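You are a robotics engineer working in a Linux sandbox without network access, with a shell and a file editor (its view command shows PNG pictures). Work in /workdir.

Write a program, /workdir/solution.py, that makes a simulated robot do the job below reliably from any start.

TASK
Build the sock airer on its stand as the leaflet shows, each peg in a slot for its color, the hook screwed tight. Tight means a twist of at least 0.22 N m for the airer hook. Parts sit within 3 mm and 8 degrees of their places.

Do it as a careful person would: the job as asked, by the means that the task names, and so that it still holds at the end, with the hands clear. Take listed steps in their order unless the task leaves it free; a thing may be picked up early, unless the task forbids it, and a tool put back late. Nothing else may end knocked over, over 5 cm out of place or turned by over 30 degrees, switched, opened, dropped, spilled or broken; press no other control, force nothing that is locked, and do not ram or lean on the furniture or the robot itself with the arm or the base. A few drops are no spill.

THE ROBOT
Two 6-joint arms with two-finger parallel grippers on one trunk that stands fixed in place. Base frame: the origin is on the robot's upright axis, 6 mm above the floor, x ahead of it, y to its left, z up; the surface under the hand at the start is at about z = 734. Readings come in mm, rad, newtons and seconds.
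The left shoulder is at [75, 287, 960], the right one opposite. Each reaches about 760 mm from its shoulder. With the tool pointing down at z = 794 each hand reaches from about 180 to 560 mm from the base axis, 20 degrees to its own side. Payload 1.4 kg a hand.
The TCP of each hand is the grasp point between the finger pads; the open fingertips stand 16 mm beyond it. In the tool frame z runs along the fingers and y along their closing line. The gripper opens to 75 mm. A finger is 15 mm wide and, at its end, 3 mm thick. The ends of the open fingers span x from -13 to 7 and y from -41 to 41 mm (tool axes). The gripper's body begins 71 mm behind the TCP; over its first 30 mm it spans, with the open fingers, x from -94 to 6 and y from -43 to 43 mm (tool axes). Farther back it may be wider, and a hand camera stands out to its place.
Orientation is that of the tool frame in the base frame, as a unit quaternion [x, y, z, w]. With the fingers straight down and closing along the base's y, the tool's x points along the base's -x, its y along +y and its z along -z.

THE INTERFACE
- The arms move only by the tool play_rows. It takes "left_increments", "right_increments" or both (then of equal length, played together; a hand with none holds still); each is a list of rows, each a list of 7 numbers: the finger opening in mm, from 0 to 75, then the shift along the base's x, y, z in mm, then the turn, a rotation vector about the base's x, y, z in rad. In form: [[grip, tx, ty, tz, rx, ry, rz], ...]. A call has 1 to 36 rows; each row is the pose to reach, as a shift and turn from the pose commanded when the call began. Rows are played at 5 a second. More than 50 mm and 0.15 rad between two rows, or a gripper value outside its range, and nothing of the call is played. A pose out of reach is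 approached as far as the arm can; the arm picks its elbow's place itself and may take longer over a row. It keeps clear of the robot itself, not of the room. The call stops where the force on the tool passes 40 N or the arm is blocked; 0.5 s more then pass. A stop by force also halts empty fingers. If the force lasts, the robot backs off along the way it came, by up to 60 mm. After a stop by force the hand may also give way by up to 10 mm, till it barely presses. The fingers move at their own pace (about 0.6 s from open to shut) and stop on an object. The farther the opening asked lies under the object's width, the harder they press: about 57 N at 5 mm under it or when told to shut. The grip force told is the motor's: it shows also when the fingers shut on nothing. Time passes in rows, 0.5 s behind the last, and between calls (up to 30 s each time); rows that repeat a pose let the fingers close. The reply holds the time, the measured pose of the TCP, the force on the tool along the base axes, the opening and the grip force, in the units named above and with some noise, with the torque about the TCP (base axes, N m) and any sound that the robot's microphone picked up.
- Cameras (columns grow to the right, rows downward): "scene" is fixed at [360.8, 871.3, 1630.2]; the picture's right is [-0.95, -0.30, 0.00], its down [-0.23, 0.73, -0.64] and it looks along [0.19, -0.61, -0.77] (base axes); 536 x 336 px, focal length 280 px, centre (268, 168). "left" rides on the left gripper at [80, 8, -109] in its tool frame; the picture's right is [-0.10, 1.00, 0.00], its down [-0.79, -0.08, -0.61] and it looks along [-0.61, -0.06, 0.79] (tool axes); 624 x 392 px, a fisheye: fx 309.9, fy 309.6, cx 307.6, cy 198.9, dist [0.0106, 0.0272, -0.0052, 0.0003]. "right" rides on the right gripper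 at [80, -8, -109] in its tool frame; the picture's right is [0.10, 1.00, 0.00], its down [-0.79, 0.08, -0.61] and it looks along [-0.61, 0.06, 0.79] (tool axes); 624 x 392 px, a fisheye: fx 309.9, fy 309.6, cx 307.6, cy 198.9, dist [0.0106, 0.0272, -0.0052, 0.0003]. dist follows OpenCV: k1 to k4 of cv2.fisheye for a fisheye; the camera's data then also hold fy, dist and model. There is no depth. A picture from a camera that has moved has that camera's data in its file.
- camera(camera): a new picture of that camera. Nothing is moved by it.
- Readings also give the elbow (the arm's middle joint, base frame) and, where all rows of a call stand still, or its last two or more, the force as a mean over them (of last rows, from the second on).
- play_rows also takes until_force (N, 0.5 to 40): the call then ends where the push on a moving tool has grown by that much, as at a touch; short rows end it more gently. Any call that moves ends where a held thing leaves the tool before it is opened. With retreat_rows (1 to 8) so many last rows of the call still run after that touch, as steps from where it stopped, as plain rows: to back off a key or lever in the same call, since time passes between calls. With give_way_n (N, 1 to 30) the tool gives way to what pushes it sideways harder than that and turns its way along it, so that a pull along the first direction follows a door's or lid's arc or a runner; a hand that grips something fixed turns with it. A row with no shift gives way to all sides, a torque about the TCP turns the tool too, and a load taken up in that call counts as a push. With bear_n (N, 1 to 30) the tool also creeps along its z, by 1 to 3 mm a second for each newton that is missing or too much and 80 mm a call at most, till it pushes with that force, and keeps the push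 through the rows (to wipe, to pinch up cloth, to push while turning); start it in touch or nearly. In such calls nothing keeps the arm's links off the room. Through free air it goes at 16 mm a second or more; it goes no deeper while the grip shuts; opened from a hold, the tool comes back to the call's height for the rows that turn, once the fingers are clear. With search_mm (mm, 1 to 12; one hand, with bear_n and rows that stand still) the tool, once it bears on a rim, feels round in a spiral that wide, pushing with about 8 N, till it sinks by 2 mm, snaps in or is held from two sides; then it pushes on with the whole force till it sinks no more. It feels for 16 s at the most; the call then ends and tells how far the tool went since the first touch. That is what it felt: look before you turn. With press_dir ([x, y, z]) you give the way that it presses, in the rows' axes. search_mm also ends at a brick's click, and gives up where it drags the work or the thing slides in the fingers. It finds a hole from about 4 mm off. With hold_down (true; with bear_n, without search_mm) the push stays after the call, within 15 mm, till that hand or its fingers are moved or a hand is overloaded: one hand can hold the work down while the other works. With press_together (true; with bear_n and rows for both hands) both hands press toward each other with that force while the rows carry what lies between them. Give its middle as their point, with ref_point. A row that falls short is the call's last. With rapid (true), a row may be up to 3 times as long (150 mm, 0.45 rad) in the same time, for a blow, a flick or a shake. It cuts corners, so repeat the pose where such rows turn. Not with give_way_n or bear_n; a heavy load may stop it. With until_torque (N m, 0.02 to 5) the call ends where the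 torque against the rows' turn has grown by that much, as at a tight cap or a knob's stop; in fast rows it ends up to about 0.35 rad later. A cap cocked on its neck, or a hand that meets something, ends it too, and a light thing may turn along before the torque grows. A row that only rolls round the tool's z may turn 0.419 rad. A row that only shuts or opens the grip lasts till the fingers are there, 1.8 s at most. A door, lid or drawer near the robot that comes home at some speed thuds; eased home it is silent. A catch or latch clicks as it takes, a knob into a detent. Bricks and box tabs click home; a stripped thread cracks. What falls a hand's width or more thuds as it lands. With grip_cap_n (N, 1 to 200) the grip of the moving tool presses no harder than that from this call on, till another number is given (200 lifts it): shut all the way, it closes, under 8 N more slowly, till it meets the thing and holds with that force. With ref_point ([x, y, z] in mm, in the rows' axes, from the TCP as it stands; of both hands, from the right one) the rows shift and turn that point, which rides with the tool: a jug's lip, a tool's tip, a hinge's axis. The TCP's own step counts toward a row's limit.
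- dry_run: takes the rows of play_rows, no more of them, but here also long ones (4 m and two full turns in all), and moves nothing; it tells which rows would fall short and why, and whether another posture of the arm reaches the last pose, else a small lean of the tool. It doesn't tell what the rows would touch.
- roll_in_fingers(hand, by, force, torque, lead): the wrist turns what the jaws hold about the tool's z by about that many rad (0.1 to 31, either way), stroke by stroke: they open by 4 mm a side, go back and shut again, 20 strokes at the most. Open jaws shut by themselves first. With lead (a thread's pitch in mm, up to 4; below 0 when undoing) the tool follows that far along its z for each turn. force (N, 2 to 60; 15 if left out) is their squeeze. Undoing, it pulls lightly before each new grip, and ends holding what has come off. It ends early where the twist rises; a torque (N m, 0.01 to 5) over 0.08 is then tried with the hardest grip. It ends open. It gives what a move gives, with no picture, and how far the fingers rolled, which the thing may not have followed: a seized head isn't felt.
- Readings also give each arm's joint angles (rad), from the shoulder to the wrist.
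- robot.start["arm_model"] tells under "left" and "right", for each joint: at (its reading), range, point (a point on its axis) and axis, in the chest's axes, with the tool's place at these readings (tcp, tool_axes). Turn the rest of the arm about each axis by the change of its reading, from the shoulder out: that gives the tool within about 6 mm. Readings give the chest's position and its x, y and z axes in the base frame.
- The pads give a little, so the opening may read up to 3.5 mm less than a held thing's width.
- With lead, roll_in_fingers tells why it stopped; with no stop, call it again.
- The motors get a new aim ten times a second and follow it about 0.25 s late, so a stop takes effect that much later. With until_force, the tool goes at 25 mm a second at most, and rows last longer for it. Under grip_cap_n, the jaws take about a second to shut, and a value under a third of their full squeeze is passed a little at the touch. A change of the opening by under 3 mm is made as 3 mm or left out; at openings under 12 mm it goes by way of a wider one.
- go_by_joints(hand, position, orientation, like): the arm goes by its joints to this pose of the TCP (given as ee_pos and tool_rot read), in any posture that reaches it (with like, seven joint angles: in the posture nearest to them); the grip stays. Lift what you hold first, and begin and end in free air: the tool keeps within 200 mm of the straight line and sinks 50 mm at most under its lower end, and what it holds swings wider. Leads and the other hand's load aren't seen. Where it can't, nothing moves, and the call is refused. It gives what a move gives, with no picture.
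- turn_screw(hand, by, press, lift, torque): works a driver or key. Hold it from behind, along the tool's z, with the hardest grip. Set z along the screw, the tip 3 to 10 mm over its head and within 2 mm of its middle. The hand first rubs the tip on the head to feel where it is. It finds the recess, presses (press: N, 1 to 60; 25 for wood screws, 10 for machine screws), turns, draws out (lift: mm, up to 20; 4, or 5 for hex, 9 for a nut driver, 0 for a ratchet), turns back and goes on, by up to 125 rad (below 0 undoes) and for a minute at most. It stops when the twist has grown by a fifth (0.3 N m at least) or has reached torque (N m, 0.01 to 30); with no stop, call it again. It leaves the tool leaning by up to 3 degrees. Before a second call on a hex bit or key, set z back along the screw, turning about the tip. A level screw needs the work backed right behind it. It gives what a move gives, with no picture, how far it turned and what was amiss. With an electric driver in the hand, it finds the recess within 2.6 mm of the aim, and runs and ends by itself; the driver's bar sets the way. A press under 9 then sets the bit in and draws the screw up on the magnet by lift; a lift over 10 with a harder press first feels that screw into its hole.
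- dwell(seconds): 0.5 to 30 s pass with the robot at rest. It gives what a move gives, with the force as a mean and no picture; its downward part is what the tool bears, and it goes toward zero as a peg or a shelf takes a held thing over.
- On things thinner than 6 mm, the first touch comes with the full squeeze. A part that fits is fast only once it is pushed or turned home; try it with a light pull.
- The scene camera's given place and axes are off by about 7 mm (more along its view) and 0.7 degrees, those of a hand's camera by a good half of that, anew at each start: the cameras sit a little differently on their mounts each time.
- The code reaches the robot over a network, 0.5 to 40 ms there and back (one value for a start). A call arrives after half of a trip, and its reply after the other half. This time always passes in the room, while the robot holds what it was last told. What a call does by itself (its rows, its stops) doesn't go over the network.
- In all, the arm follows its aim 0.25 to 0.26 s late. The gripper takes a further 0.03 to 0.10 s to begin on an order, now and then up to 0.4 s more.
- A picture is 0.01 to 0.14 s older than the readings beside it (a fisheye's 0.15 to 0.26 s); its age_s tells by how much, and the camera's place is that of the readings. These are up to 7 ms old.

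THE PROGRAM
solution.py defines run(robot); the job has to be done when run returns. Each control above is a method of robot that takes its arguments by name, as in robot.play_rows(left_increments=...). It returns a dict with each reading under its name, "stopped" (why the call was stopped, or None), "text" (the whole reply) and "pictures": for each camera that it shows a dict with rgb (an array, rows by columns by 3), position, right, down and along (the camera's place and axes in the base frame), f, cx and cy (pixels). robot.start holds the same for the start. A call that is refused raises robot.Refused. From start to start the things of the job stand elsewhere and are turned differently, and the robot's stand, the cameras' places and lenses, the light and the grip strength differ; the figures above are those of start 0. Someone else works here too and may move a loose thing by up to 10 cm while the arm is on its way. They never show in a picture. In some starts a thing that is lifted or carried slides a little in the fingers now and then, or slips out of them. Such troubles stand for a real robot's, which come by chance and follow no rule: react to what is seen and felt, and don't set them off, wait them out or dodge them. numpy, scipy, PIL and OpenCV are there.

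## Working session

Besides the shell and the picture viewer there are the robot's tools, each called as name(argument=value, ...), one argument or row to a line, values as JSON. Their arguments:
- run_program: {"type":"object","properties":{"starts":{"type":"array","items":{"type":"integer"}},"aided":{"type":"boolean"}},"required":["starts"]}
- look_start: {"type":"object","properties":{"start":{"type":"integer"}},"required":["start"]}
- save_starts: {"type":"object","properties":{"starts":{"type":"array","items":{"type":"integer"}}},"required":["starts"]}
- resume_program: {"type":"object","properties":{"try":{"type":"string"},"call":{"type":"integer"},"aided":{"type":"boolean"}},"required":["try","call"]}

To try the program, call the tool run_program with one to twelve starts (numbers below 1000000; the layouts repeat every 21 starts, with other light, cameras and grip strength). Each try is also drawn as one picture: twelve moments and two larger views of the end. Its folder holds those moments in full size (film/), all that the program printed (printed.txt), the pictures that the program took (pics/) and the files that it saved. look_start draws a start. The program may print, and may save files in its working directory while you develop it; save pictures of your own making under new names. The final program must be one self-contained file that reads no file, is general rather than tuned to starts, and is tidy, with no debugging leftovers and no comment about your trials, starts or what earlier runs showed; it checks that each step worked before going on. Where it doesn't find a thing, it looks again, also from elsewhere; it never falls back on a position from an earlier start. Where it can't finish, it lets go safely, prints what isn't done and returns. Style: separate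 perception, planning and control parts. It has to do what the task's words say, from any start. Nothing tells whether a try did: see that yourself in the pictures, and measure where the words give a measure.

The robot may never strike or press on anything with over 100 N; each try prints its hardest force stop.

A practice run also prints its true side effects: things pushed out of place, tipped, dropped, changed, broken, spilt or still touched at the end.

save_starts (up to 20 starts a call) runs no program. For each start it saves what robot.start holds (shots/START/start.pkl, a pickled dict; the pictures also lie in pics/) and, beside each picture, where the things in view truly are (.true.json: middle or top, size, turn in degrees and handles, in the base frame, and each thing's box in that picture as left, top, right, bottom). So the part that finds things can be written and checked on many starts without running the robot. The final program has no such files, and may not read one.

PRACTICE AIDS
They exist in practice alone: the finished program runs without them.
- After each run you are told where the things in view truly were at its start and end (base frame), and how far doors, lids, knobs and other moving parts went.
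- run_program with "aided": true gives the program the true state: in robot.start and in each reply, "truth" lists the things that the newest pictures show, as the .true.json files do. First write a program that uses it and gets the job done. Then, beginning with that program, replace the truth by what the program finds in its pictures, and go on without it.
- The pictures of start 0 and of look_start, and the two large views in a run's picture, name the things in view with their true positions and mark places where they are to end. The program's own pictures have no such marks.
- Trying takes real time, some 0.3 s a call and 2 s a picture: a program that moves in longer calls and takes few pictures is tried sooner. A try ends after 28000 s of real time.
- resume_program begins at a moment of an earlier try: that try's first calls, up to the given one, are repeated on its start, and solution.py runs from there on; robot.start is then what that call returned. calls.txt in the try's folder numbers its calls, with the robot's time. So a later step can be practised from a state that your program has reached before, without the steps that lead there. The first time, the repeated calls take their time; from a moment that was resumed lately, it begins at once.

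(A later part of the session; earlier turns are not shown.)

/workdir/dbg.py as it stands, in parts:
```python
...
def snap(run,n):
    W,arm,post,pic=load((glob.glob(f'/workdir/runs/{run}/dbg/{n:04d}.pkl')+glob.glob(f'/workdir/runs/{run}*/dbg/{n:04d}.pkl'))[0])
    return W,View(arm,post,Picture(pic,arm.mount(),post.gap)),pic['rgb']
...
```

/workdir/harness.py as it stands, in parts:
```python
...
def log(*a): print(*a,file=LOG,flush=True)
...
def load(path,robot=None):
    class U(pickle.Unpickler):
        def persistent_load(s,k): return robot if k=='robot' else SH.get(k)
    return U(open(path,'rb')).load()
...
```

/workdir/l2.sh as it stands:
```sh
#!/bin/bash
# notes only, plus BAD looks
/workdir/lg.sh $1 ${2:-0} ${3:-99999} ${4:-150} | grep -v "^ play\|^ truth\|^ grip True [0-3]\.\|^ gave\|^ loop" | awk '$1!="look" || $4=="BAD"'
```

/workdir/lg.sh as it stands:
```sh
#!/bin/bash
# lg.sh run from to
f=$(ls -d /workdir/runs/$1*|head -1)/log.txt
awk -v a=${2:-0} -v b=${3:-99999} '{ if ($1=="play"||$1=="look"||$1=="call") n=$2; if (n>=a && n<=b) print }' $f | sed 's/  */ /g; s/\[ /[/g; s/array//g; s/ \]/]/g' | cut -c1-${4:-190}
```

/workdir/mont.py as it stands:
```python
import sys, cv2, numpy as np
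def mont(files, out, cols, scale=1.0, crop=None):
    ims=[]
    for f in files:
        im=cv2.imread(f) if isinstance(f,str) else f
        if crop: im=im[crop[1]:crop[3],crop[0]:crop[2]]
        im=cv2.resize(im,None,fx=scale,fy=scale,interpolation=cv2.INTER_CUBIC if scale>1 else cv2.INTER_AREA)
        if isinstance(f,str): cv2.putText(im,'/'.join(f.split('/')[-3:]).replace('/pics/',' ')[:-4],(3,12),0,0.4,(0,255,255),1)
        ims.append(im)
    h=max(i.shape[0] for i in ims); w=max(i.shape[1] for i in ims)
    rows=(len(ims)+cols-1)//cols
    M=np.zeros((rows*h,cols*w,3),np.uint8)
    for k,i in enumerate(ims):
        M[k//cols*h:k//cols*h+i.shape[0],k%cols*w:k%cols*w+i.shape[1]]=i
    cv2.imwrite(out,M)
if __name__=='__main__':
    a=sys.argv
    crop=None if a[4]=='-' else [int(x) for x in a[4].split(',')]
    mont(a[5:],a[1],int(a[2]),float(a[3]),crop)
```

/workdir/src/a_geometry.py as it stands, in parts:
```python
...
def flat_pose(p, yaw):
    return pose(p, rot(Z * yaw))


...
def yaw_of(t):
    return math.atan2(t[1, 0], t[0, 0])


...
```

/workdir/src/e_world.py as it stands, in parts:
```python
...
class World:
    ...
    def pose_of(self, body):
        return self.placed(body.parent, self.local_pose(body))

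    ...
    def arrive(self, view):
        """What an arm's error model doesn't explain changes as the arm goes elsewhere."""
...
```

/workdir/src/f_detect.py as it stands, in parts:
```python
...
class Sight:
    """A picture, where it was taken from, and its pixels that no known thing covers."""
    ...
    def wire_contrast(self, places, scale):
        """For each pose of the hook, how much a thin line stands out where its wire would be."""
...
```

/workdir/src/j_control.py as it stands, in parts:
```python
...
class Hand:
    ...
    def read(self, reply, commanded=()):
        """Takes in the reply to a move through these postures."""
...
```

```bash
cd /workdir && python3 - <<'EOF'
import sys;sys.path.insert(0,'/workdir')
from dbg import *
for s in (43,46,121,103):
    run=f'054_start{s}';L=open(f'runs/{run}/log.txt').read().split('\n');m={l.split('Done: ')[1][:14]:int(l.split()[1]) for l in L if 'PRINT' in l and 'Done' in l}
    fs=sorted(glob.glob(f'runs/{run}/dbg/*.pkl'));o=[]
    for f in fs:
        n=int(f[-8:-4])
        if n<m['the hook screw']-8: continue
        W,arm,post,pic=load(f);t=[t['yaw'] for t in pic['truth'] if 'hook' in t['name']]
        if t and (not o or o[-1][1]!=t[0]): o.append((n,t[0]))
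    def yaw(ns):
        a=np.arange(0,360,2);c=0
        for n in ns:
            W,v,rgb=snap(run,n);W.arrive(v);W.fit(v,list(W.bodies),(16,9,4,2));h=[b for b in W.bodies if b.name=='hook']
            if not h: return None
            P=W.pose_of(h[0]);c=c+Sight.of(W,v,W.bodies).wire_contrast([P@flat_pose((0,0,0),-yaw_of(P)+x*DEG) for x in a],W.scale)
        return a[c.argmax()]%180
    ns=[int(f[-8:-4]) for f in fs]
    print(s,'truth',o,'seen',yaw([n for n in ns if n<=m['the hook screw']][-3:]),yaw([n for n in ns if n<=m['every peg seen']][-6:]),yaw(ns[-3:]),'end at',max(m.values()))
EOF
awk '/PROBE again/{k++} k==1 && /twist/{printf "%s/%s ", $2, $3}' runs/054_start43/log.txt; echo; tail -3 runs/054_start103/log.txt | cut -c1-150; ./l2.sh 054_start121 168 200 140 | head -20;  ./lg.sh 054_start121 170 182 130 | grep "play"
```

```text
43 truth [(647, -105.0), (864, -104.0)] seen 60 86 50 end at 1235
46 truth [(476, -168.0), (496, -167.0)] seen 16 10 172 end at 1108
121 truth [] seen 82 88 48 end at 1806
103 truth [(492, -106.0), (1045, -105.0)] seen 76 74 56 end at 1171
0.06/27.9 0.20/27.9 0.27/27.9 0.12/27.6 0.15/27.3 0.13/27.3 0.27/27.0 0.20/27.0 0.26/27.0 0.33/27.0 0.36/27.0 0.33/27.0 0.54/27.0 0.44/26.7 0.41/27.0 0.38/27.0 0.62/27.0 0.56/27.0 0.72/27.0 0.64/27.0 0.70/27.0 0.67/27.0 0.70/27.0 0.71/27.0 0.75/27.0 0.84/27.3 0.79/27.3 0.78/27.6 0.79/27.6 0.75/27.6 0.74/27.9 
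    raise Trouble(reply['stopped'])
airer.Trouble: stopped in row 1 (left hand): the held thing left the tool; the commanded pose is now the measured one

PRINT 168 Trying again: the right arm fell short
route cover strip inf []
route cover strip 4.8 [('right', '48', 'w27', ([-70.6, 0. , 16.8]), ([584. , 54. , 840.9]), 0.0)]
push [634. -167.8 744.2] [29.6 -18.7 0.] False right
 look 170 r BAD 0.00 
again [25.1 21.1 0.1 -0. -0.2 0.7]
route cover strip inf []
route cover strip 6.0 [('right', '48', 'w27', ([-113.5, 0. , 16.8]), ([584. , 54. , 840.8]), 0.0)]
push [728.5 -103.2 744.2] [-45.8 -110.9 0.] False right
 play 171 1 1.4s tool [615.7 -152.2 798.1] f [-1.1 0.5 -3.1] tw 0.02/-0.02 F [-1.2 -0.7 3.6] gap 3.4 
 play 172 8 2.2s tool [655.4 -180.8 798.8] f [0.5 -0.7 -2.1] tw 0.01/-0.01 F [-5.9 -1.2 1.9] gap 3.4 
 play 173 4 1.3s tool [644.7 -183.4 815.6] f [-1. 0.1 1.2] tw -0.01/0.01 F [0.7 0.4 -1.2] gap 3.4 
 play 174 31 7.1s tool [613.1 -209. 864.2] f [-0.1 0. 0.] tw -0.01/0.01 F [0.9 -0.1 0.5] gap 74.6 
 play 177 38 9.4s tool [609.3 -294.8 890.] f [0.9 0.1 -1.2] tw 0.00/-0.00 F [-0.7 -0.4 1.8] gap 74.6 
 play 179 30 7.5s tool [176. -539.2 1023.1] f [-0.2 0.2 0.4] tw -0.01/0.01 F [-0.2 -0.2 0.6] gap 74.6 
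 play 181 42 122.5s tool [547.1 -77.5 867.] f [1.1 -0.7 -1.4] tw 0.01/-0.01 F [0.5 -0.3 0.6] gap 75.0 
```

```bash
cd /workdir && wc -l src/*.py && cat src/l_worker.py
```

```text
   100 src/a_geometry.py
   175 src/b_shapes.py
   217 src/c_arm.py
   186 src/d_pictures.py
   326 src/e_world.py
   339 src/f_detect.py
   136 src/g_space.py
   322 src/h_grasps.py
   252 src/j_control.py
   387 src/k_scout.py
   346 src/l_worker.py
   403 src/m_builder.py
  3189 total
# =============================================================================
# The worker: takes, puts, slides and turns one part, looking before and after each step.
# =============================================================================

SLIP = sigmas(2, 0.3, 2, 0.7, 2.5, 0.7)
SLIPS = [pose((x, 0, z), rot(Y * pitch * DEG)) for x, z, pitch in np.c_[grid((0, -6, 6, -13, 13), (0, 6, -6), (0, -9, 9, -20, 20)),
                                                                      grid([0], [0], [*range(30, 100, 10), *range(-90, -20, 10)])].T]
KNOB_SLIPS = [pose((0.8 * way, 0, 0.6 * way)) for way in (-4, 4, -8, 8, -12, 12)]  # its outline shows only those across the line of sight
ON_STUD = sigmas(0.2, 0.2, 0.8, 0.4, 0.4, 0.5)
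FRAME_PLAY = {SPINE: sigmas(0.5, 0.5, 0.7, 1.2, 0.6, 0.5), BAR: sigmas(0.3, 0.3, 0.3, 0.3, 0.6, 1.0), COVER: sigmas(0.3, 0.3, 0.3, 0.3, 0.2, 0.4)}
SQUEEZE, SLIP_PIXELS = 8.0, 1.0
SEAT_TOLERANCE = 2.5
PRIDE_ALLOWED = (-np.inf, 1.5, SEAT_TOLERANCE)  # for a peg that has been pushed home never, once and more often
LOOSE_LENGTH = 16.0  # of a peg, that goes into a slot before the fit gets snug
TIGHT_TWIST = 0.42  # N m; well over what is asked, as the reading is rough


class Worker(Scout):
    def __init__(self, robot):
        super().__init__(robot)
        self.pushes = collections.Counter()

    def is_home(self, peg):
        return self.pride(peg) < PRIDE_ALLOWED[min(self.pushes[peg], 2)]

    def looseness(self, body):
        """How a body may have shifted since it was last touched."""
        if isinstance(body.parent, Arm):
            return np.sqrt(np.kron(np.eye(2), body.local[:3, :3] ** 2) @ SLIP ** 2)
        return body.sigma / 4

    def expect(self, hand, body, share=None):
        """Looks whether a body still lies where it was. Where little of it shows, this share of its edges will do."""
        self.world.loosen(body, self.looseness(body))
        if not self.observe(hand, body):
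            support = hand.view.support.get(body, Support())
            if not share or support.share < share and support.count > 20:
                self.world.lose(body)
                raise Trouble(f'the {body.name} is not where it was')

    def check_grip(self, hand, toward=None):
        """Looks how the part sits in the fingers now, and at the body that it is to go on."""
        world, body = self.world, hand.held
        self.observe(hand, *filter(None, [toward]))
        view, before = hand.view, world.save()
        edges = view.picture.predict_edges(world.camera(view), world.solid(body), [world.solid(body)])
        still = self.try_place(body, hand.arm, hand.first_hold, self.looseness(body), [view])
        if not still.good:
            world.restore(before)
            places = [(0, hand.arm, slip @ hand.first_hold, self.looseness(body)) for slip in (KNOB_SLIPS if body is self.hook else SLIPS)]
            self.adopt_best(body, places, [view], least=still.share + 0.3)
        moved = np.abs(world.residuals(view, body, edges)[0]).max(initial=0)
        note('    grip', still.good, '%.1f px' % moved, difference(body.local, hand.first_hold) / np.r_[1, 1, 1, DEG, DEG, DEG], '%.2f' % still.share)
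        if moved < SLIP_PIXELS:
            world.restore(before)
        elif moved > 6 * SLIP_PIXELS:
            hand.first_hold = body.local

    def shake_frame(self):
        """Allows for the play in the frame after it has been touched."""
        for body in filter(self.knows, self.strips):
            if body.root is self.stand:
                self.world.loosen(body, FRAME_PLAY[body.shape])

    def reach_round(self, hand, body, target, gap):
        """Brings the open fingers down round a body. The function `target` gives the tool's pose anew after each look."""
        hand.grip = min(FULL_GAP, gap)
        self.go(hand, hand.arm.readings_for(shifted(target(), Z * (HOVER + 8))))
        self.expect(hand, body, 0.35 if body.parent else None)
        hand.move_to(shifted(target(), 14 * Z))
        hand.settle(shifted(target(), 14 * Z), 1.5, 3)
        hand.nudge(difference(shifted(target(), Z), hand.tool), 7)
        self.expect(hand, body, 0.3)
        if not hand.settle(target(), 1.0):
            raise Trouble(f'the fingers did not get round the {body.name}')

    def take(self, hand, leg):
        world, source = self.world, leg.source
        body = source.body

        def target():
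            return world.pose_of(body) @ leg.grasp

        self.reach_round(hand, body, target, leg.width + source.play)
        hand.set_grip(leg.width - SQUEEZE)
        if abs(hand.gap - leg.width + 1) > 4:
            hand.set_grip(leg.width + source.play)
            raise Trouble(f'the {body.name} is not between the fingers')
        off = difference(inv(hand.tool) @ target(), np.eye(4)) * (1, 0, 1, 0, 1, 0)
        world.attach(body, hand.arm, nudged(np.eye(4), off) @ inv(leg.grasp), np.zeros(6))
        hand.held, hand.held_width, hand.planned, hand.first_hold = body, hand.gap, leg.grasp, body.local
        self.pushes[body] = 0
        hand.rise(source.lift)
        self.check_grip(hand)

    def look_past(self, hand, goal):
        """Looks at a goal from both sides, where the held part hides less of it."""
        tool = self.over(hand, goal, goal.lift)
        for side in (1, -1):
            q = hand.arm.readings_for(shifted(tool, side * 50 * tool[:3, 1] + 10 * Z))
            if hand.arm.slack(q) > 0.03 and self.space().clearance(hand.arm.true_tool(q), self.balls(hand)) > 12:
                self.go(hand, q)
                self.check_grip(hand, goal.parent)

    def over(self, hand, goal, height=0.0):
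        """The tool's pose that holds its part so high over a goal."""
        return shifted(self.world.placed(goal.parent, goal.local), Z * height) @ hand.hold

    def lower(self, hand, goal, push, enough=0.0):
        foot = apply(hand.held.local, Z * hand.held.shape.low[2] * self.world.scale)
        return hand.lower(self.over(hand, goal), foot, goal.depth, push, enough)

    def put(self, hand, goal):
        body = hand.held
        finish = self.lay_down if not goal.parent else self.start_thread if goal.turn else self.plug_in if body in self.pegs else self.set_on_pins
        for attempt in range(4):
            if goal.parent and (attempt or body.shape in (SPINE, COVER)):
                self.look_past(hand, goal)
            self.go(hand, hand.arm.readings_for(self.over(hand, goal, goal.lift)))
            self.check_grip(hand, goal.parent)
            hand.move_to(self.over(hand, goal, goal.depth + 10))
            if goal.parent:
                self.check_grip(hand, goal.parent)
                if all(other is body for other in hand.view.support):
                    raise Trouble(f'the place for the {body.name} is not in sight')
            if finish(hand, goal):
                return
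            hand.press(0.0)
            hand.move_to(self.over(hand, goal, goal.lift), -1.0)
            self.shake_frame()
        raise Trouble(f'the {body.name} does not go into its place')

    def lay_down(self, hand, goal):
        self.lower(hand, goal, 3.0)
        hand.press(1.5)
        self.check_grip(hand)
        note('laid off', difference(self.world.pose_of(hand.held), goal.place) / np.r_[1, 1, 1, DEG, DEG, DEG])
        return hand.tool[2, 3] < self.over(hand, goal, 6 if hand.held in self.strips else 12)[2, 3]

    def set_on_pins(self, hand, goal):
        left, before = self.lower(hand, goal, 6.0), np.inf
        while SEAT_TOLERANCE < left < before - 4:
            note('blocked %.1f' % left)
            self.check_grip(hand)
            hand.rub(self.over(hand, goal), 2.0, 5.0)
            hand.press(3.0)
            left, before = self.lower(hand, goal, 8.0), left
        hand.press(1.5)
        self.check_grip(hand)
        note('left %.1f' % left, 'off', difference(self.world.pose_of(hand.held), goal.place) / np.r_[1, 1, 1, DEG, DEG, DEG])
        return hand.tool[2, 3] < self.over(hand, goal, SEAT_TOLERANCE)[2, 3]

    def plug_in(self, hand, goal):
        def enters():
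            hand.move_to(self.over(hand, goal, goal.depth - LOOSE_LENGTH), 0.5, 4.0)
            note('entry %.1f' % (hand.tool - self.over(hand, goal, goal.depth))[2, 3], (hand.tool - self.over(hand, goal))[:2, 3])
            return hand.tool[2, 3] < self.over(hand, goal, goal.depth - 0.55 * LOOSE_LENGTH)[2, 3]

        self.lower(hand, goal, 2.5, goal.depth - 2)
        if not enters():
            hand.rub(self.over(hand, goal), 1.2, 3.5)
            if not enters():
                return False
        cap_to_slot = (self.world.placed(goal.parent, goal.local) - self.over(hand, goal) @ hand.held.local)[:3, 3]
        part_way = goal.local is not goal.rest
        home = shifted(self.over(hand, goal), cap_to_slot / (1 + part_way))
        try:
            hand.push_home(home, goal.depth - LOOSE_LENGTH, part_way)
            self.pushes[hand.held] += not part_way
            note('left %.1f at %.1f N' % ((hand.tool - home)[2, 3], hand.push))
        except Trouble:
            if not hand.held:
                raise
        hand.press(1.0)
        return (hand.tool - home)[2, 3] < goal.depth - LOOSE_LENGTH

    def start_thread(self, hand, goal):
        self.lower(hand, goal, 3.0)
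        hand.rub(self.over(hand, goal), 1.5, 2.0)
        note('rubbed', (hand.tool - self.over(hand, goal))[:3, 3])
        self.turn_knob(hand, goal.turn, 3.0)
        hand.press(1.5)
        note('turned', (self.world.pose_of(hand.held) - goal.place)[:3, 3])
        return hand.is_caught()

    def let_go(self, hand, goal):
        world, body = self.world, hand.held
        local, hand.held = world.local_to(goal.parent, world.pose_of(body)), None
        if goal.turn:
            world.attach(body, goal.parent, flat_pose(goal.local[:3, 3], yaw_of(local)), ON_STUD)
        elif goal.parent:
            world.attach(body, goal.parent, goal.rest, SEATED if goal.depth else ON_TABLE)
        else:
            world.attach(body, None, settled(body.shape, world.scale, local), ON_TABLE if body in self.strips else ROLLED_ABOUT)
        hand.set_grip(hand.held_width + goal.play)
        hand.rise(HOVER + 8)
        self.confirm(hand, body)

    def confirm(self, hand, body):
        """Looks whether a part that was let go lies where it should; a peg may stand proud of its slot."""
        def shows_in(views):
            return self.adopt_best(body, [(0, *place)], views) if slot is None else self.find_in_slot(body, place[0], slot, views)

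        world, point, place = self.world, self.world.pose_of(body)[:3, 3], (body.parent, body.local, body.sigma)
        slot = self.slot_of(body) if body in self.pegs and body.parent else None
        if body.root is self.stand:
            self.shake_frame()
        self.observe(hand, *filter(None, [body.parent]), without=body)
        world.lose(body)
        if not (shows_in([hand.view]) or shows_in(self.look_around(point, 2))):
            raise Trouble(f'the {body.name} did not stay where it was put')
        note('seat', difference(body.local, place[1]) / np.r_[1, 1, 1, DEG, DEG, DEG])

    def touch(self, body, arm, tool, push):
        """Sets shut fingers down on or beside a body, and returns the hand."""
        hand, local = self.hands[arm], inv(self.world.pose_of(body)) @ tool
        hand.grip = 0.0
        self.go(hand, arm.readings_for(shifted(tool, Z * HOVER)))
        self.expect(hand, body, 0.45)
        hand.lower(pose((self.world.pose_of(body) @ local)[:3, 3], tool[:3, :3]), Z * TIP_REACH, 0, push)
        return hand

    def shove(self, body, push):
        """Pushes a part over the table with the fingertips, and looks where it has got to."""
        world = self.world
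        self.mishaps.append(push.touch[1])
        on_table = push.in_loop or body is not self.hook
        hand = self.touch(body, *push.touch, 2.5 * on_table)
        end = shifted(hand.tool, (push.contact + push.way - apply(hand.tool, Z * TIP_REACH)) * (1, 1, 0))
        hand.move_to(end, 2.0 * on_table, 7.0)
        hand.move_to(shifted(end, Z * HOVER - 8 * unit(push.way)))
        world.attach(body, None, world.local_to(None, push.place), body.sigma)
        self.look_again(body)

    def press_home(self, peg):
        def cap_at(local):
            return apply(self.world.placed(peg.parent, local), Z * CAP[2] * self.world.scale)

        self.pushes[peg] += 1
        cap, slot = cap_at(peg.local), self.slot_of(peg)
        plan = plan_touch(list(self.hands), self.space([peg]), [cap], cap_at(slot) - cap)
        if not plan:
            raise Stuck('no hand can press the peg home')
        self.mishaps.append(plan[1])
        hand = self.touch(peg, *plan, 3.0)
        hand.bear_down(shifted(plan[1], cap_at(slot) - cap))
        hand.rise(HOVER + 8)
        self.confirm(hand, peg)

    def guide(self, leg):
        """Shifts a part within its play, between fingers that just fit round it."""
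        hand, body, goal = self.hands[leg.arm], leg.source.body, leg.goal

        def target():
            return self.world.placed(goal.parent, goal.local) @ leg.grasp

        self.reach_round(hand, body, target, leg.width + goal.play)
        hand.set_grip(leg.width + 0.5)
        hand.settle(target(), 0.4, 10)
        note('guided', difference(hand.tool, target())[:3], hand.gap - leg.width, hand.exerted)
        hand.press(0.0)
        hand.set_grip(leg.width + goal.play)
        hand.rise(HOVER + 8)
        self.shake_frame()
        self.observe(hand, body)

    # ----- the hook on its stud

    def arc(self, tool, angle, step):
        """Poses of a tool that goes clockwise round the stud."""
        axis = pose(apply(self.world.pose_of(self.spine), Z * STUD_TOP))
        return [axis @ flat_pose((0, 0, 0), -a) @ inv(axis) @ tool for a in np.linspace(0, angle, 2 + int(abs(angle) / step))[1:]]

    def turn_knob(self, hand, angle, push):
        """Turns the held knob clockwise until it resists, by this angle at most."""
        hand.glide(self.arc(hand.tool, angle, 0.04), push, until_torque=0.2)

    def tighten(self, hand, angle):
        """Turns the held knob on bit by bit, by this angle at most. Tells whether the twist has got high enough."""
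        twists = np.zeros(3)
        for tool in self.arc(hand.tool, angle, 0.03):
            hand.glide([tool], 2.0, -twists.mean())
            twists = np.r_[twists[1:], hand.twist]
            note('   twist %.2f' % hand.twist, hand.gap, difference(hand.tool, tool) / np.r_[1, 1, 1, DEG, DEG, DEG])
            if twists.mean() > TIGHT_TWIST and twists.min() > 0.8 * TIGHT_TWIST:
                return True
        return False

    def fit_loop(self, views, doubt):
        """Makes out how far down the hook is, and which way its loop faces, which is known to within so many degrees."""
        world, hook = self.world, self.hook
        turned = [hook.local @ flat_pose((0, 0, 0), yaw * DEG) for yaw in sorted(range(-doubt, doubt + 1, 2), key=abs)]
        placed = [world.placed(self.spine, t) for t in turned]
        best = turned[np.argmax(sum(Sight.of(world, view, world.bodies).wire_contrast(placed, world.scale) for view in views))]
        note('   loop %.0f' % (yaw_of(inv(hook.local) @ best) / DEG), doubt, 'z %.1f' % hook.local[2, 3])
        self.adopt_best(hook, [(0, self.spine, flat_pose(Z * best[2, 3], yaw_of(best)), ON_STUD)], views)

    def sight_hook(self, hand):
        """From one side the loop looks like its mirror image, so that a single view serves only to keep track of it."""
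        self.observe(hand, without=self.hook)
        self.fit_loop([hand.view], 12)

    def look_round_hook(self):
        self.fit_loop(self.look_around(apply(self.world.pose_of(self.hook), Z * KNOB_TOP), 3, 200), 180)

    @contextlib.contextmanager
    def holding_knob(self, hand, grasp, width, first, last):
        """Holds the knob at the first yaw of a run that has the loop between the pads. Gives a function for the clockwise turn to the run's end."""
        world, hook, middle = self.world, self.hook, (first + last) / 2

        def target(yaw, height):
            return flat_pose(world.pose_of(hook)[:3, 3] + Z * height, yaw) @ grasp

        def now():
            return middle + wrap(yaw_of(hand.tool @ inv(grasp)) - middle)

        yaws = first + np.sign(last - first) * np.arange(0, abs(last - first) - 0.35, 0.02)
        start = yaws[np.argmax(np.abs(wrap(yaws - yaw_of(world.pose_of(hook)), math.pi)) < 42 * DEG)]
        hand.grip = width + HOOK_PLAY
        if norm(difference(hand.tool, target(now(), 0))) < 12:
            hand.glide(self.arc(target(now(), 4), now() - start, 0.1))
        else:
            self.go(hand, hand.arm.readings_for(target(start, HOVER)))
            self.sight_hook(hand)
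            hand.move_to(target(start, 4))
        self.sight_hook(hand)
        hand.settle(target(start, 1.5), 1.3, 4)
        hand.set_grip(width - SQUEEZE)
        try:
            if hand.gap < width - 5:
                raise Trouble('the knob is not between the fingers')
            yield lambda: now() - last
            hand.press(0.5)
        finally:
            hook.local = hook.local @ flat_pose((0, 0, 0), now() - start)
            hand.set_grip(width + HOOK_PLAY)

    def stroke(self, hand, grasp, width, low, high):
        """Screws the hook on as far as the hand gets at one go. Tells whether it is tight."""
        with self.holding_knob(hand, grasp, width, high, low) as left:
            self.turn_knob(hand, left(), 2.0)
            return left() > 0.22 and self.tighten(hand, min(left(), 0.9))

    def stroke_back(self, angle, hand, grasp, width, low, high):
        with self.holding_knob(hand, grasp, width, low, high) as left:
            hand.glide(self.arc(hand.tool, max(-angle, left()), 0.04), 2.0)
```

```bash
cd /workdir && cat src/m_builder.py
```

```text
# =============================================================================
# The porter: gets a part to where it is wanted, whatever happens on the way.
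# =============================================================================

BAR_SEATS = [flat_pose((x, 0, SPINE_HEIGHT), math.pi / 2) for x in (0, -NOTCH_PITCH, NOTCH_PITCH)]
SPINE_SEAT, COVER_SEAT = pose(Z * POST_TOP), pose(Z * (SPINE_HEIGHT + BAR_HEIGHT))
HOOK_SEAT = pose(Z * (SPINE_HEIGHT + BAR_HEIGHT + COVER_HEIGHT))
THREAD_LEAD_IN, PERCH = 3.0, 55.0
SQUARE_TOLERANCE, STAND_PLAY = 1.0 * DEG, 0.7 * DEG
TRUNK_DOUBT = 4.0
TIME_ALLOWED = 4500.0


class Porter(Worker):
    def ghosts(self):
        """The airer's frame as it will stand."""
        world = self.world
        spine = world.placed(self.stand, SPINE_SEAT)
        parts = [(SPINE, np.eye(4)), (COVER, COVER_SEAT)] + [(BAR, seat) for seat in BAR_SEATS]
        return [(shape, spine @ world.sized(seat), world.scale) for shape, seat in parts]

    def under_airer(self, shape, place):
        points = apply(place, shape_balls(shape, self.world.scale)[:, :3])
        points[:, 2] = self.world.table + POST_TOP + SPINE_HEIGHT
        return Space(0, self.ghosts(), fixtures=()).box_distances(points).min() < 30

    def room_around(self, body, solids=()):
        """For each cell of the table, how far it is from the rim, from other bodies and from the hull of these solids."""
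        world, top, free = self.world, self.top, self.table_top.copy()
        for other in world.bodies:
            if other is not body and (other.parent is None or other in self.pegs):
                free &= ~top.footprint(*world.solid(other))
        if solids:
            free &= ~top.region(np.vstack([apply(t, shape_balls(shape, scale)[:, :3]) for shape, t, scale in solids]))
        return cv2.distanceTransform(free.astype(np.uint8), cv2.DIST_L2, 5) * top.CELL

    # ----- stations

    def source(self, body):
        place = self.world.pose_of(body)
        upright = place[2, 2] > UPRIGHT
        depth = PEG_REACH * self.world.scale if upright and body in self.pegs else np.clip(body.local[2, 3] - 20, 0, 35)
        return Station(body.parent, body.local, place, depth, play=HOOK_PLAY if upright and body is self.hook else JAW_PLAY, body=body)

    def seats(self, parent, local, depth, yaws=(0, math.pi)):
        turned = [local @ flat_pose((0, 0, 0), yaw) for yaw in yaws]
        return [Station(parent, one, self.world.placed(parent, one), depth * self.world.scale, rest=one) for one in turned]

    def cover_seats(self, parent, spine):
        """A cover that can't be put on at one go is laid on the bars beside its seat, where it can be taken anew in any way."""
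        seats = self.seats(parent, spine @ COVER_SEAT, STUD_TOP - COVER_SEAT[2, 3])
        for offset in (-PERCH, PERCH) if self.cover.parent is not self.spine else ():
            seats += [replace(seat, cost=REGRASP_COST + 3) for seat in self.seats(parent, spine @ shifted(COVER_SEAT, Y * offset), 0)]
        return seats

    def slot_seats(self, parent, slot):
        """A peg may be let go before it is right down; it stays there and can be pressed home."""
        seats = self.seats(parent, slot, PEG_REACH)
        for seat, height in itertools.product(seats[:], (8, 16, 25, 34)):
            local = shifted(seat.rest, Z * height)
            seats.append(Station(parent, local, self.world.placed(parent, local), seat.depth - height, 2 + height / 30, rest=seat.rest))
        return seats

    def spare_slots(self):
        """Only the rack's: a peg that is pulled out of the airer lifts that off its stand."""
        return [seat for slot, _ in RACK_SLOTS if not self.peg_in(self.rack, pose(slot)) for seat in self.seats(self.rack, pose(slot), PEG_REACH)]

    def stud_seats(self, parent, spine):
        """The hook is started on the stud with as long a turn as can be."""
        seats = []
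        for turn in (175, 135, 100, 70):
            for seat in self.seats(parent, spine @ pose(Z * (STUD_TOP - THREAD_LEAD_IN)), THREAD_LEAD_IN, np.arange(0, 360, 15) * DEG):
                seat.turn, seat.cost, seat.play = turn * DEG, (175 - turn) / 50, HOOK_PLAY
                seats.append(seat)
        return seats

    def stops(self, body, attitudes, count=200):
        """Free places on the table, away from where the airer stands."""
        world = self.world
        attitudes = [resting(body.shape, world.scale, r, np.zeros(2)) for r in attitudes]
        found = free_places(self.top, self.room_around(body, self.ghosts()), shape_balls(body.shape, world.scale), attitudes, self.hands, count)
        play = HOOK_PLAY if body is self.hook and attitudes[0][2, 2] > UPRIGHT else JAW_PLAY
        return [Station(None, local, world.placed(None, local), play=play,
                        cost=0.03 * max(0, 45 - left) + norm((local - world.pose_of(body))[:2, 3]) / 800) for local, left in found]

    def standing_stops(self, up):
        """Places where the lying hook can be stood up; it may be let go leaning a little."""
        stops = self.stops(self.hook, [rot(unit(np.cross(up, Z)) * lean * DEG) for lean in (0, -8, 8, -15, 15)], 600)
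        for stop in stops:
            stop.cost += 15 * (1 - stop.local[2, 2])
            stop.righted = self.world.placed(None, settled(HOOK, self.world.scale, stop.local))
        return stops

    # ----- routes

    def plan(self, sources, goals, aside=False):
        """The legs that take one of the sources' bodies to a goal. With `aside`, the last leg has to wait until the frame stands."""
        world, body, arms = self.world, sources[0].body, list(self.hands)
        holder = self.hands.get(body.parent)
        attitude = (holder.taken_from if holder else sources[0].place)[:3, :3]
        upright = attitude[2, 2] > UPRIGHT
        grasps = Grasps.of(pinches_of(body.shape, world.scale, attitude[2]) + ([holder.grasp] if holder else []),
                           [] if upright else pinches_of(body.shape, world.scale, Z))
        without = [body] if all(source.body is body for source in sources) else []
        space, later = self.space(without), self.space(without, self.ghosts()) if aside else None
        waiting = [replace(source, cost=source.cost + 3 * OVERHANG_COST * self.under_airer(body.shape, source.place))
                   for source in sources if not holder] if aside else sources
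        cost, legs = plan_route(arms, grasps, later or space, waiting, goals)
        if cost > REGRASP_COST + 1 and not (holder and legs):
            stops = self.spare_slots() if body in self.pegs else []
            if body is self.hook and not upright:
                stops += self.standing_stops(attitude[2])
            if not (body in self.pegs and upright):
                stops += self.stops(body, [settled(body.shape, world.scale, pose(r=attitude))[:3, :3]])
            cost, legs = min((cost, legs), plan_route(arms, grasps, space, sources, goals, stops, later), key=lambda route: route[0])
            if not legs and isinstance(body.parent, Body):
                cost, legs = plan_route(arms, grasps, space, sources, goals, stops, reserve=0.5)
        note('route', body.name, '%.1f' % cost, [(leg.arm.side, '%.0f' % np.degrees(np.arccos(-leg.grasp[2, 2])), 'w%.0f' % leg.width, leg.grasp[:3, 3], leg.goal.place[:3, 3], leg.goal.cost) for leg in legs])
        return legs

    def slide(self, body, goals, aside):
        """Pushes a part that no hand can take toward a place where one can. The hook rolls as it likes, and is just brought nearer."""
        source, room, moves = self.source(body), self.room_around(body), 1 if body is self.hook else 4
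        routes = push_routes(list(self.hands), self.space([body]), self.world.solid(body), lambda points: room[self.top.cells(points)], moves)
        if not routes:
            if self.look_again(body):
                raise Stuck(f'no hand gets at the {body.name}')
            return
        options = [replace(source, place=place, cost=cost, push=push) for cost, place, push in routes]
        legs = self.plan(options, goals, aside) if moves > 1 else []
        push = (legs[0].source if legs else options[0]).push
        note('push', push.contact, push.way, push.in_loop, push.touch[0].side)
        self.shove(body, push)

    def advance(self, bodies, goals, aside=False):
        """Moves one of the bodies one leg toward a goal. Returns it if it has got there or, with `aside`, can wait where it is."""
        astray = [body for body in bodies if not self.knows(body) or isinstance(body.parent, Arm) or body.local[2, 2] < 0.99]
        bodies = sorted(astray, key=self.knows)[-1:] or bodies
        self.find(bodies[0])
        goals = goals()
        legs = self.plan([self.source(body) for body in bodies], goals, aside)
        if not legs:
            if isinstance(bodies[0].parent, Arm):
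                self.set_down(self.hands[bodies[0].parent])
            elif bodies[0].parent:
                raise Stuck(f'no hand gets the {bodies[0].name} to its place')
            else:
                self.slide(bodies[0], goals, aside)
            return None
        if aside and len(legs) == 1:
            return bodies[0]
        hand, body, goal = self.hands[legs[0].arm], legs[0].source.body, legs[0].goal
        if not hand.held:
            hand.taken_from = legs[0].source.place
            with self.attempt_at(legs[0].source.place @ legs[0].grasp):
                self.take(hand, legs[0])
            if not plan_route([hand.arm], Grasps.of([hand.grasp]), self.space(), [self.source(body)], [goal])[1]:
                goal = next((leg.goal for leg in self.plan([self.source(body)], goals, aside)), goal)
        self.deliver(hand, goal)
        return body if goal in goals else None

    def deliver(self, hand, goal):
        with self.attempt_at(goal.place @ hand.hold):
            self.put(hand, goal)
            self.let_go(hand, goal)

    @contextlib.contextmanager
    def attempt_at(self, tool):
        try:
            yield
        except Trouble:
            self.mishaps.append(tool)
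            raise

    def set_down(self, hand):
        """Lays what a hand holds on the table, as it comes."""
        world, body = self.world, hand.held
        attitudes = [rot(Y * pitch * DEG) @ DOWN @ body.local[:3, :3] for pitch in range(-50, 21, 10)]
        stops = self.stops(body, attitudes, 400)
        for stop in stops:
            stop.cost += apply(stop.local, body.shape.bounds.mean((0, 1)))[2] / 10
        legs = plan_route([hand.arm], Grasps.of([hand.grasp]), self.space(), [self.source(body)], stops)[1]
        if not legs:
            raise Stuck(f'there is no room to put the {body.name} down')
        self.deliver(hand, legs[0].goal)

    def insist(self, step, tries=12):
        """Repeats a step until it returns something."""
        reason = 'it takes too many moves'
        for attempt in range(tries):
            if attempt > 1 and max(hand.reply['time_s'] for hand in self.hands.values()) > TIME_ALLOWED:
                raise OutOfTime(f'time is up and {reason}')
            try:
                result = step()
                if result:
                    return result
            except (Trouble, self.robot.Refused) as trouble:
                reason = trouble
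                print(f'Trying again: {trouble}')
                self.back_off()
        raise Stuck(reason)

    def back_off(self):
        for hand in set(self.hands.values()) - self.parked:
            if self.space().clearance(hand.tool, self.balls(hand, as_it_is=True)) < 20:
                with contextlib.suppress(Trouble, self.robot.Refused):
                    hand.rise(HOVER + 8)


# =============================================================================
# The builder: the leaflet's steps.
# =============================================================================

class Builder(Porter):
    hook_is_tight = False

    def check_site(self):
        self.insist(lambda: self.survey() or True, 3)
        trunk = Space(-np.inf, [], fixtures=[(pose(SLAB[0]), SLAB[1])])
        for shape, place, scale in self.ghosts():
            if trunk.box_distances(apply(place, scale * shape.filling(3000))).min() < -TRUNK_DOUBT:
                raise Stuck("the stand is so near that the robot's trunk is in the airer's way")

    def clear_site(self):
        """Moves the loose parts to where they can be taken from once the frame stands over the table."""
        def bar_seats():
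            return [one for seat in BAR_SEATS for one in self.seats(self.stand, SPINE_SEAT @ seat, STUD_TOP - seat[2, 3])]

        waiting = [(self.hook, lambda: self.stud_seats(self.stand, SPINE_SEAT)), *((bar, bar_seats) for bar in self.bars),
                   (self.cover, lambda: self.cover_seats(self.stand, SPINE_SEAT))]
        for body, goals in 2 * waiting:
            with contextlib.suppress(Stuck):
                self.insist(lambda: self.advance([body], goals, aside=True), 7)
            self.empty_hands()

    def fit_spine(self):
        self.insist(lambda: self.advance([self.spine], lambda: self.seats(self.stand, SPINE_SEAT, POST_PIN_TOP - POST_TOP)))

    def fit_bars(self):
        bars = list(self.bars)
        for seat, top in zip(BAR_SEATS, (STUD_TOP, SIDE_PIN_TOP, SIDE_PIN_TOP)):
            bars.remove(self.insist(lambda: self.advance(bars, lambda: self.seats(self.spine, seat, top - SPINE_HEIGHT))))

    def fit_cover(self):
        cover = self.cover
        self.insist(lambda: self.advance([cover], lambda: self.cover_seats(self.spine, np.eye(4))) and abs(cover.local[1, 3]) < PERCH / 2)

    @contextlib.contextmanager
    def at_hook(self):
        """Gives the hand, the grasp and the run of yaws for turning the hook; afterwards looks how it sits."""
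        world = self.world
        plan = plan_strokes(list(self.hands), self.space([self.hook]), world.placed(self.spine, HOOK_SEAT)[:3, 3] + 2 * Z, world.scale)
        if not plan:
            raise Stuck('no hand can turn the hook')
        note('strokes', plan[0].side, np.degrees(np.arccos(-plan[1][2, 2])), np.degrees(plan[3:]))
        hand, self.hook_is_tight = self.hands[plan[0]], False
        try:
            yield hand, *plan[1:]
        finally:
            hand.rise(HOVER + 8)
            self.confirm(hand, self.hook)
            self.look_round_hook()

    def screw_hook(self):
        hook = self.hook
        if not self.knows(hook) or hook.parent is not self.spine:
            if not self.advance([hook], lambda: self.stud_seats(self.spine, np.eye(4))):
                return False
            self.look_round_hook()
        with self.at_hook() as plan:
            tight = any(self.stroke(*plan) for _ in range(25))
        self.hook_is_tight = tight and hook.local[2, 3] - HOOK_SEAT[2, 3] < SEAT_TOLERANCE
        return self.hook_is_tight

    def fit_hook(self):
        self.insist(lambda: self.hook_is_tight or self.screw_hook())

    def turn_loop_aside(self, pegs, seats):
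        """Unscrews the hook a little if that lets the fingers straddle its loop on the way to a slot. Tells whether it did."""
        hook, local = self.hook, self.hook.local
        angle = (math.pi / 2 - yaw_of(local)) % math.pi
        if abs(wrap(angle, math.pi)) < 8 * DEG or not all(map(self.knows, [hook, *pegs])):
            return False
        hook.local = local @ flat_pose((0, 0, 0), angle)
        legs = self.plan([self.source(peg) for peg in pegs], seats)
        hook.local = local
        if legs:
            with self.at_hook() as plan:
                self.stroke_back(angle, *plan)
        return bool(legs)

    def fill_slot(self, parent, slot, pegs, last_resort):
        """Does the next thing that it takes to get one of the pegs right down into a slot. Returns the peg once it is."""
        for peg in pegs:
            self.find(peg)
        peg = self.peg_in(parent, slot)
        if not peg or self.pride(peg) > PEG_REACH - LOOSE_LENGTH:
            try:
                self.advance([peg] if peg else pegs, lambda: self.slot_seats(parent, slot))
            except Stuck:
                if not (last_resort and self.turn_loop_aside(pegs[:1], self.slot_seats(parent, slot))):
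                    raise
        elif not self.is_home(peg):
            self.press_home(peg)
        else:
            return peg
        return None

    def fit_pegs(self, colour):
        """Fills the slots of one colour from the back to the front. In a second round, the rack has room to pass a peg from hand to hand."""
        def order(entry):
            x, y, _ = (inv(self.bench()) @ self.world.placed(*entry[:2]))[:3, 3]
            return 0.2 * abs(x) - y

        slots = [entry[:2] for entry in sorted(self.slots(), key=order) if entry[2] == colour]
        spare = [peg for peg in self.pegs if peg.shape is PEGS[colour]]
        for last_resort, slot in itertools.product((False, True), slots):
            spare = [peg for peg in spare if not any(self.peg_in(*one) is peg for one in slots)]
            pegs = [self.peg_in(*slot)] if self.peg_in(*slot) else spare
            try:
                if pegs:
                    self.insist(lambda: self.fill_slot(*slot, pegs, last_resort), 16)
            except Stuck as reason:
                print(f'Leaving a slot for later: {reason}')
                self.empty_hands()
                spare = [peg for peg in spare if self.knows(peg) and peg.parent is self.rack]
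        self.fit_hook()

    def open_slots(self):
        """Looks the airer over, and counts the slots without a peg of their colour right down."""
        world = self.world
        self.shake_frame()
        views = [view for x in (-80, 80) for view in self.look_around(apply(self.bench(), (x, 0, POST_TOP + STUD_TOP)), 3)]
        for peg in self.pegs:
            if self.knows(peg) and peg.parent and peg.root is self.stand:
                parent, slot = peg.parent, self.slot_of(peg)
                world.lose(peg)
                self.find_in_slot(peg, parent, slot, views)
                note('inspected', self.knows(peg), peg.local[:3, 3])
        pegs = [(self.peg_in(parent, slot), colour) for parent, slot, colour in self.slots() if colour]
        return sum(not peg or peg.shape is not PEGS[colour] or not self.is_home(peg) for peg, colour in pegs)

    def make_good(self):
        for attempt in range(3):
            count = self.open_slots()
            if not count:
                return
            for colour in PEGS if attempt < 2 else ():
                self.fit_pegs(colour)
        raise Stuck(f'{count} of the slots lack their peg')

    def square_bar(self, bar):
        """Turns a bar to the middle of its play in the notch, if the pegs have left it askew. Tells whether it is there."""
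        world, askew = self.world, wrap(yaw_of(bar.local) - math.pi / 2, math.pi)
        note('askew %.2f' % (askew / DEG))
        if abs(askew) < SQUARE_TOLERANCE:
            return True
        square = bar.local @ flat_pose((0, 0, 0), -askew - STAND_PLAY * np.sign(askew))
        station = Station(self.spine, square, world.placed(self.spine, square), play=2 * JAW_PLAY, body=bar)
        grasps = Grasps.of([one for one in pinches_of(BAR, world.scale, Z) if abs(one[0][0, 3]) > 0.8 * OUTER_SLOT * world.scale])
        legs = plan_route(list(self.hands), grasps, self.space([bar]), [station], [station])[1]
        if not legs or not self.knows(bar):
            raise Stuck('no hand gets at it')
        with self.attempt_at(station.place @ legs[0].grasp):
            self.guide(legs[0])
        return False

    def square_bars(self):
        for bar in self.bars:
            with contextlib.suppress(Stuck, OutOfTime):
                self.insist(lambda: self.square_bar(bar), 3)

    def empty_hands(self):
        for hand in self.hands.values():
            self.insist(lambda: not hand.held or self.set_down(hand), 4)

    def withdraw(self):
        self.empty_hands()
        for hand in self.hands.values():
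            self.insist(lambda: self.park(hand) or True, 3)

    def steps(self):
        return [('looking round', self.check_site), ('clearing the site', self.clear_site), ('the spine on the stand', self.fit_spine),
                ('the cross bars', self.fit_bars), ('the cover strip', self.fit_cover), ('the hook screwed tight', self.fit_hook),
                ('the yellow pegs', lambda: self.fit_pegs(YELLOW)), ('the blue pegs', lambda: self.fit_pegs(BLUE)),
                ('the red pegs', lambda: self.fit_pegs(RED)), ('every peg seen in its slot', self.make_good),
                ('the cross bars set square', self.square_bars)]


def run(robot):
    builder = Builder(robot)
    steps = builder.steps()
    try:
        while steps:
            steps[0][1]()
            print(f'Done: {steps.pop(0)[0]}')
    except Exception as reason:  # whatever it is, the hands still have to let go and clear
        note(__import__('traceback').format_exc())
        print(f'Not done, as {reason}: ' + ', '.join(name for name, _ in steps))
    try:
        builder.withdraw()
    except (Stuck, OutOfTime) as reason:
        print(f'The hands are not clear, as {reason}')
```

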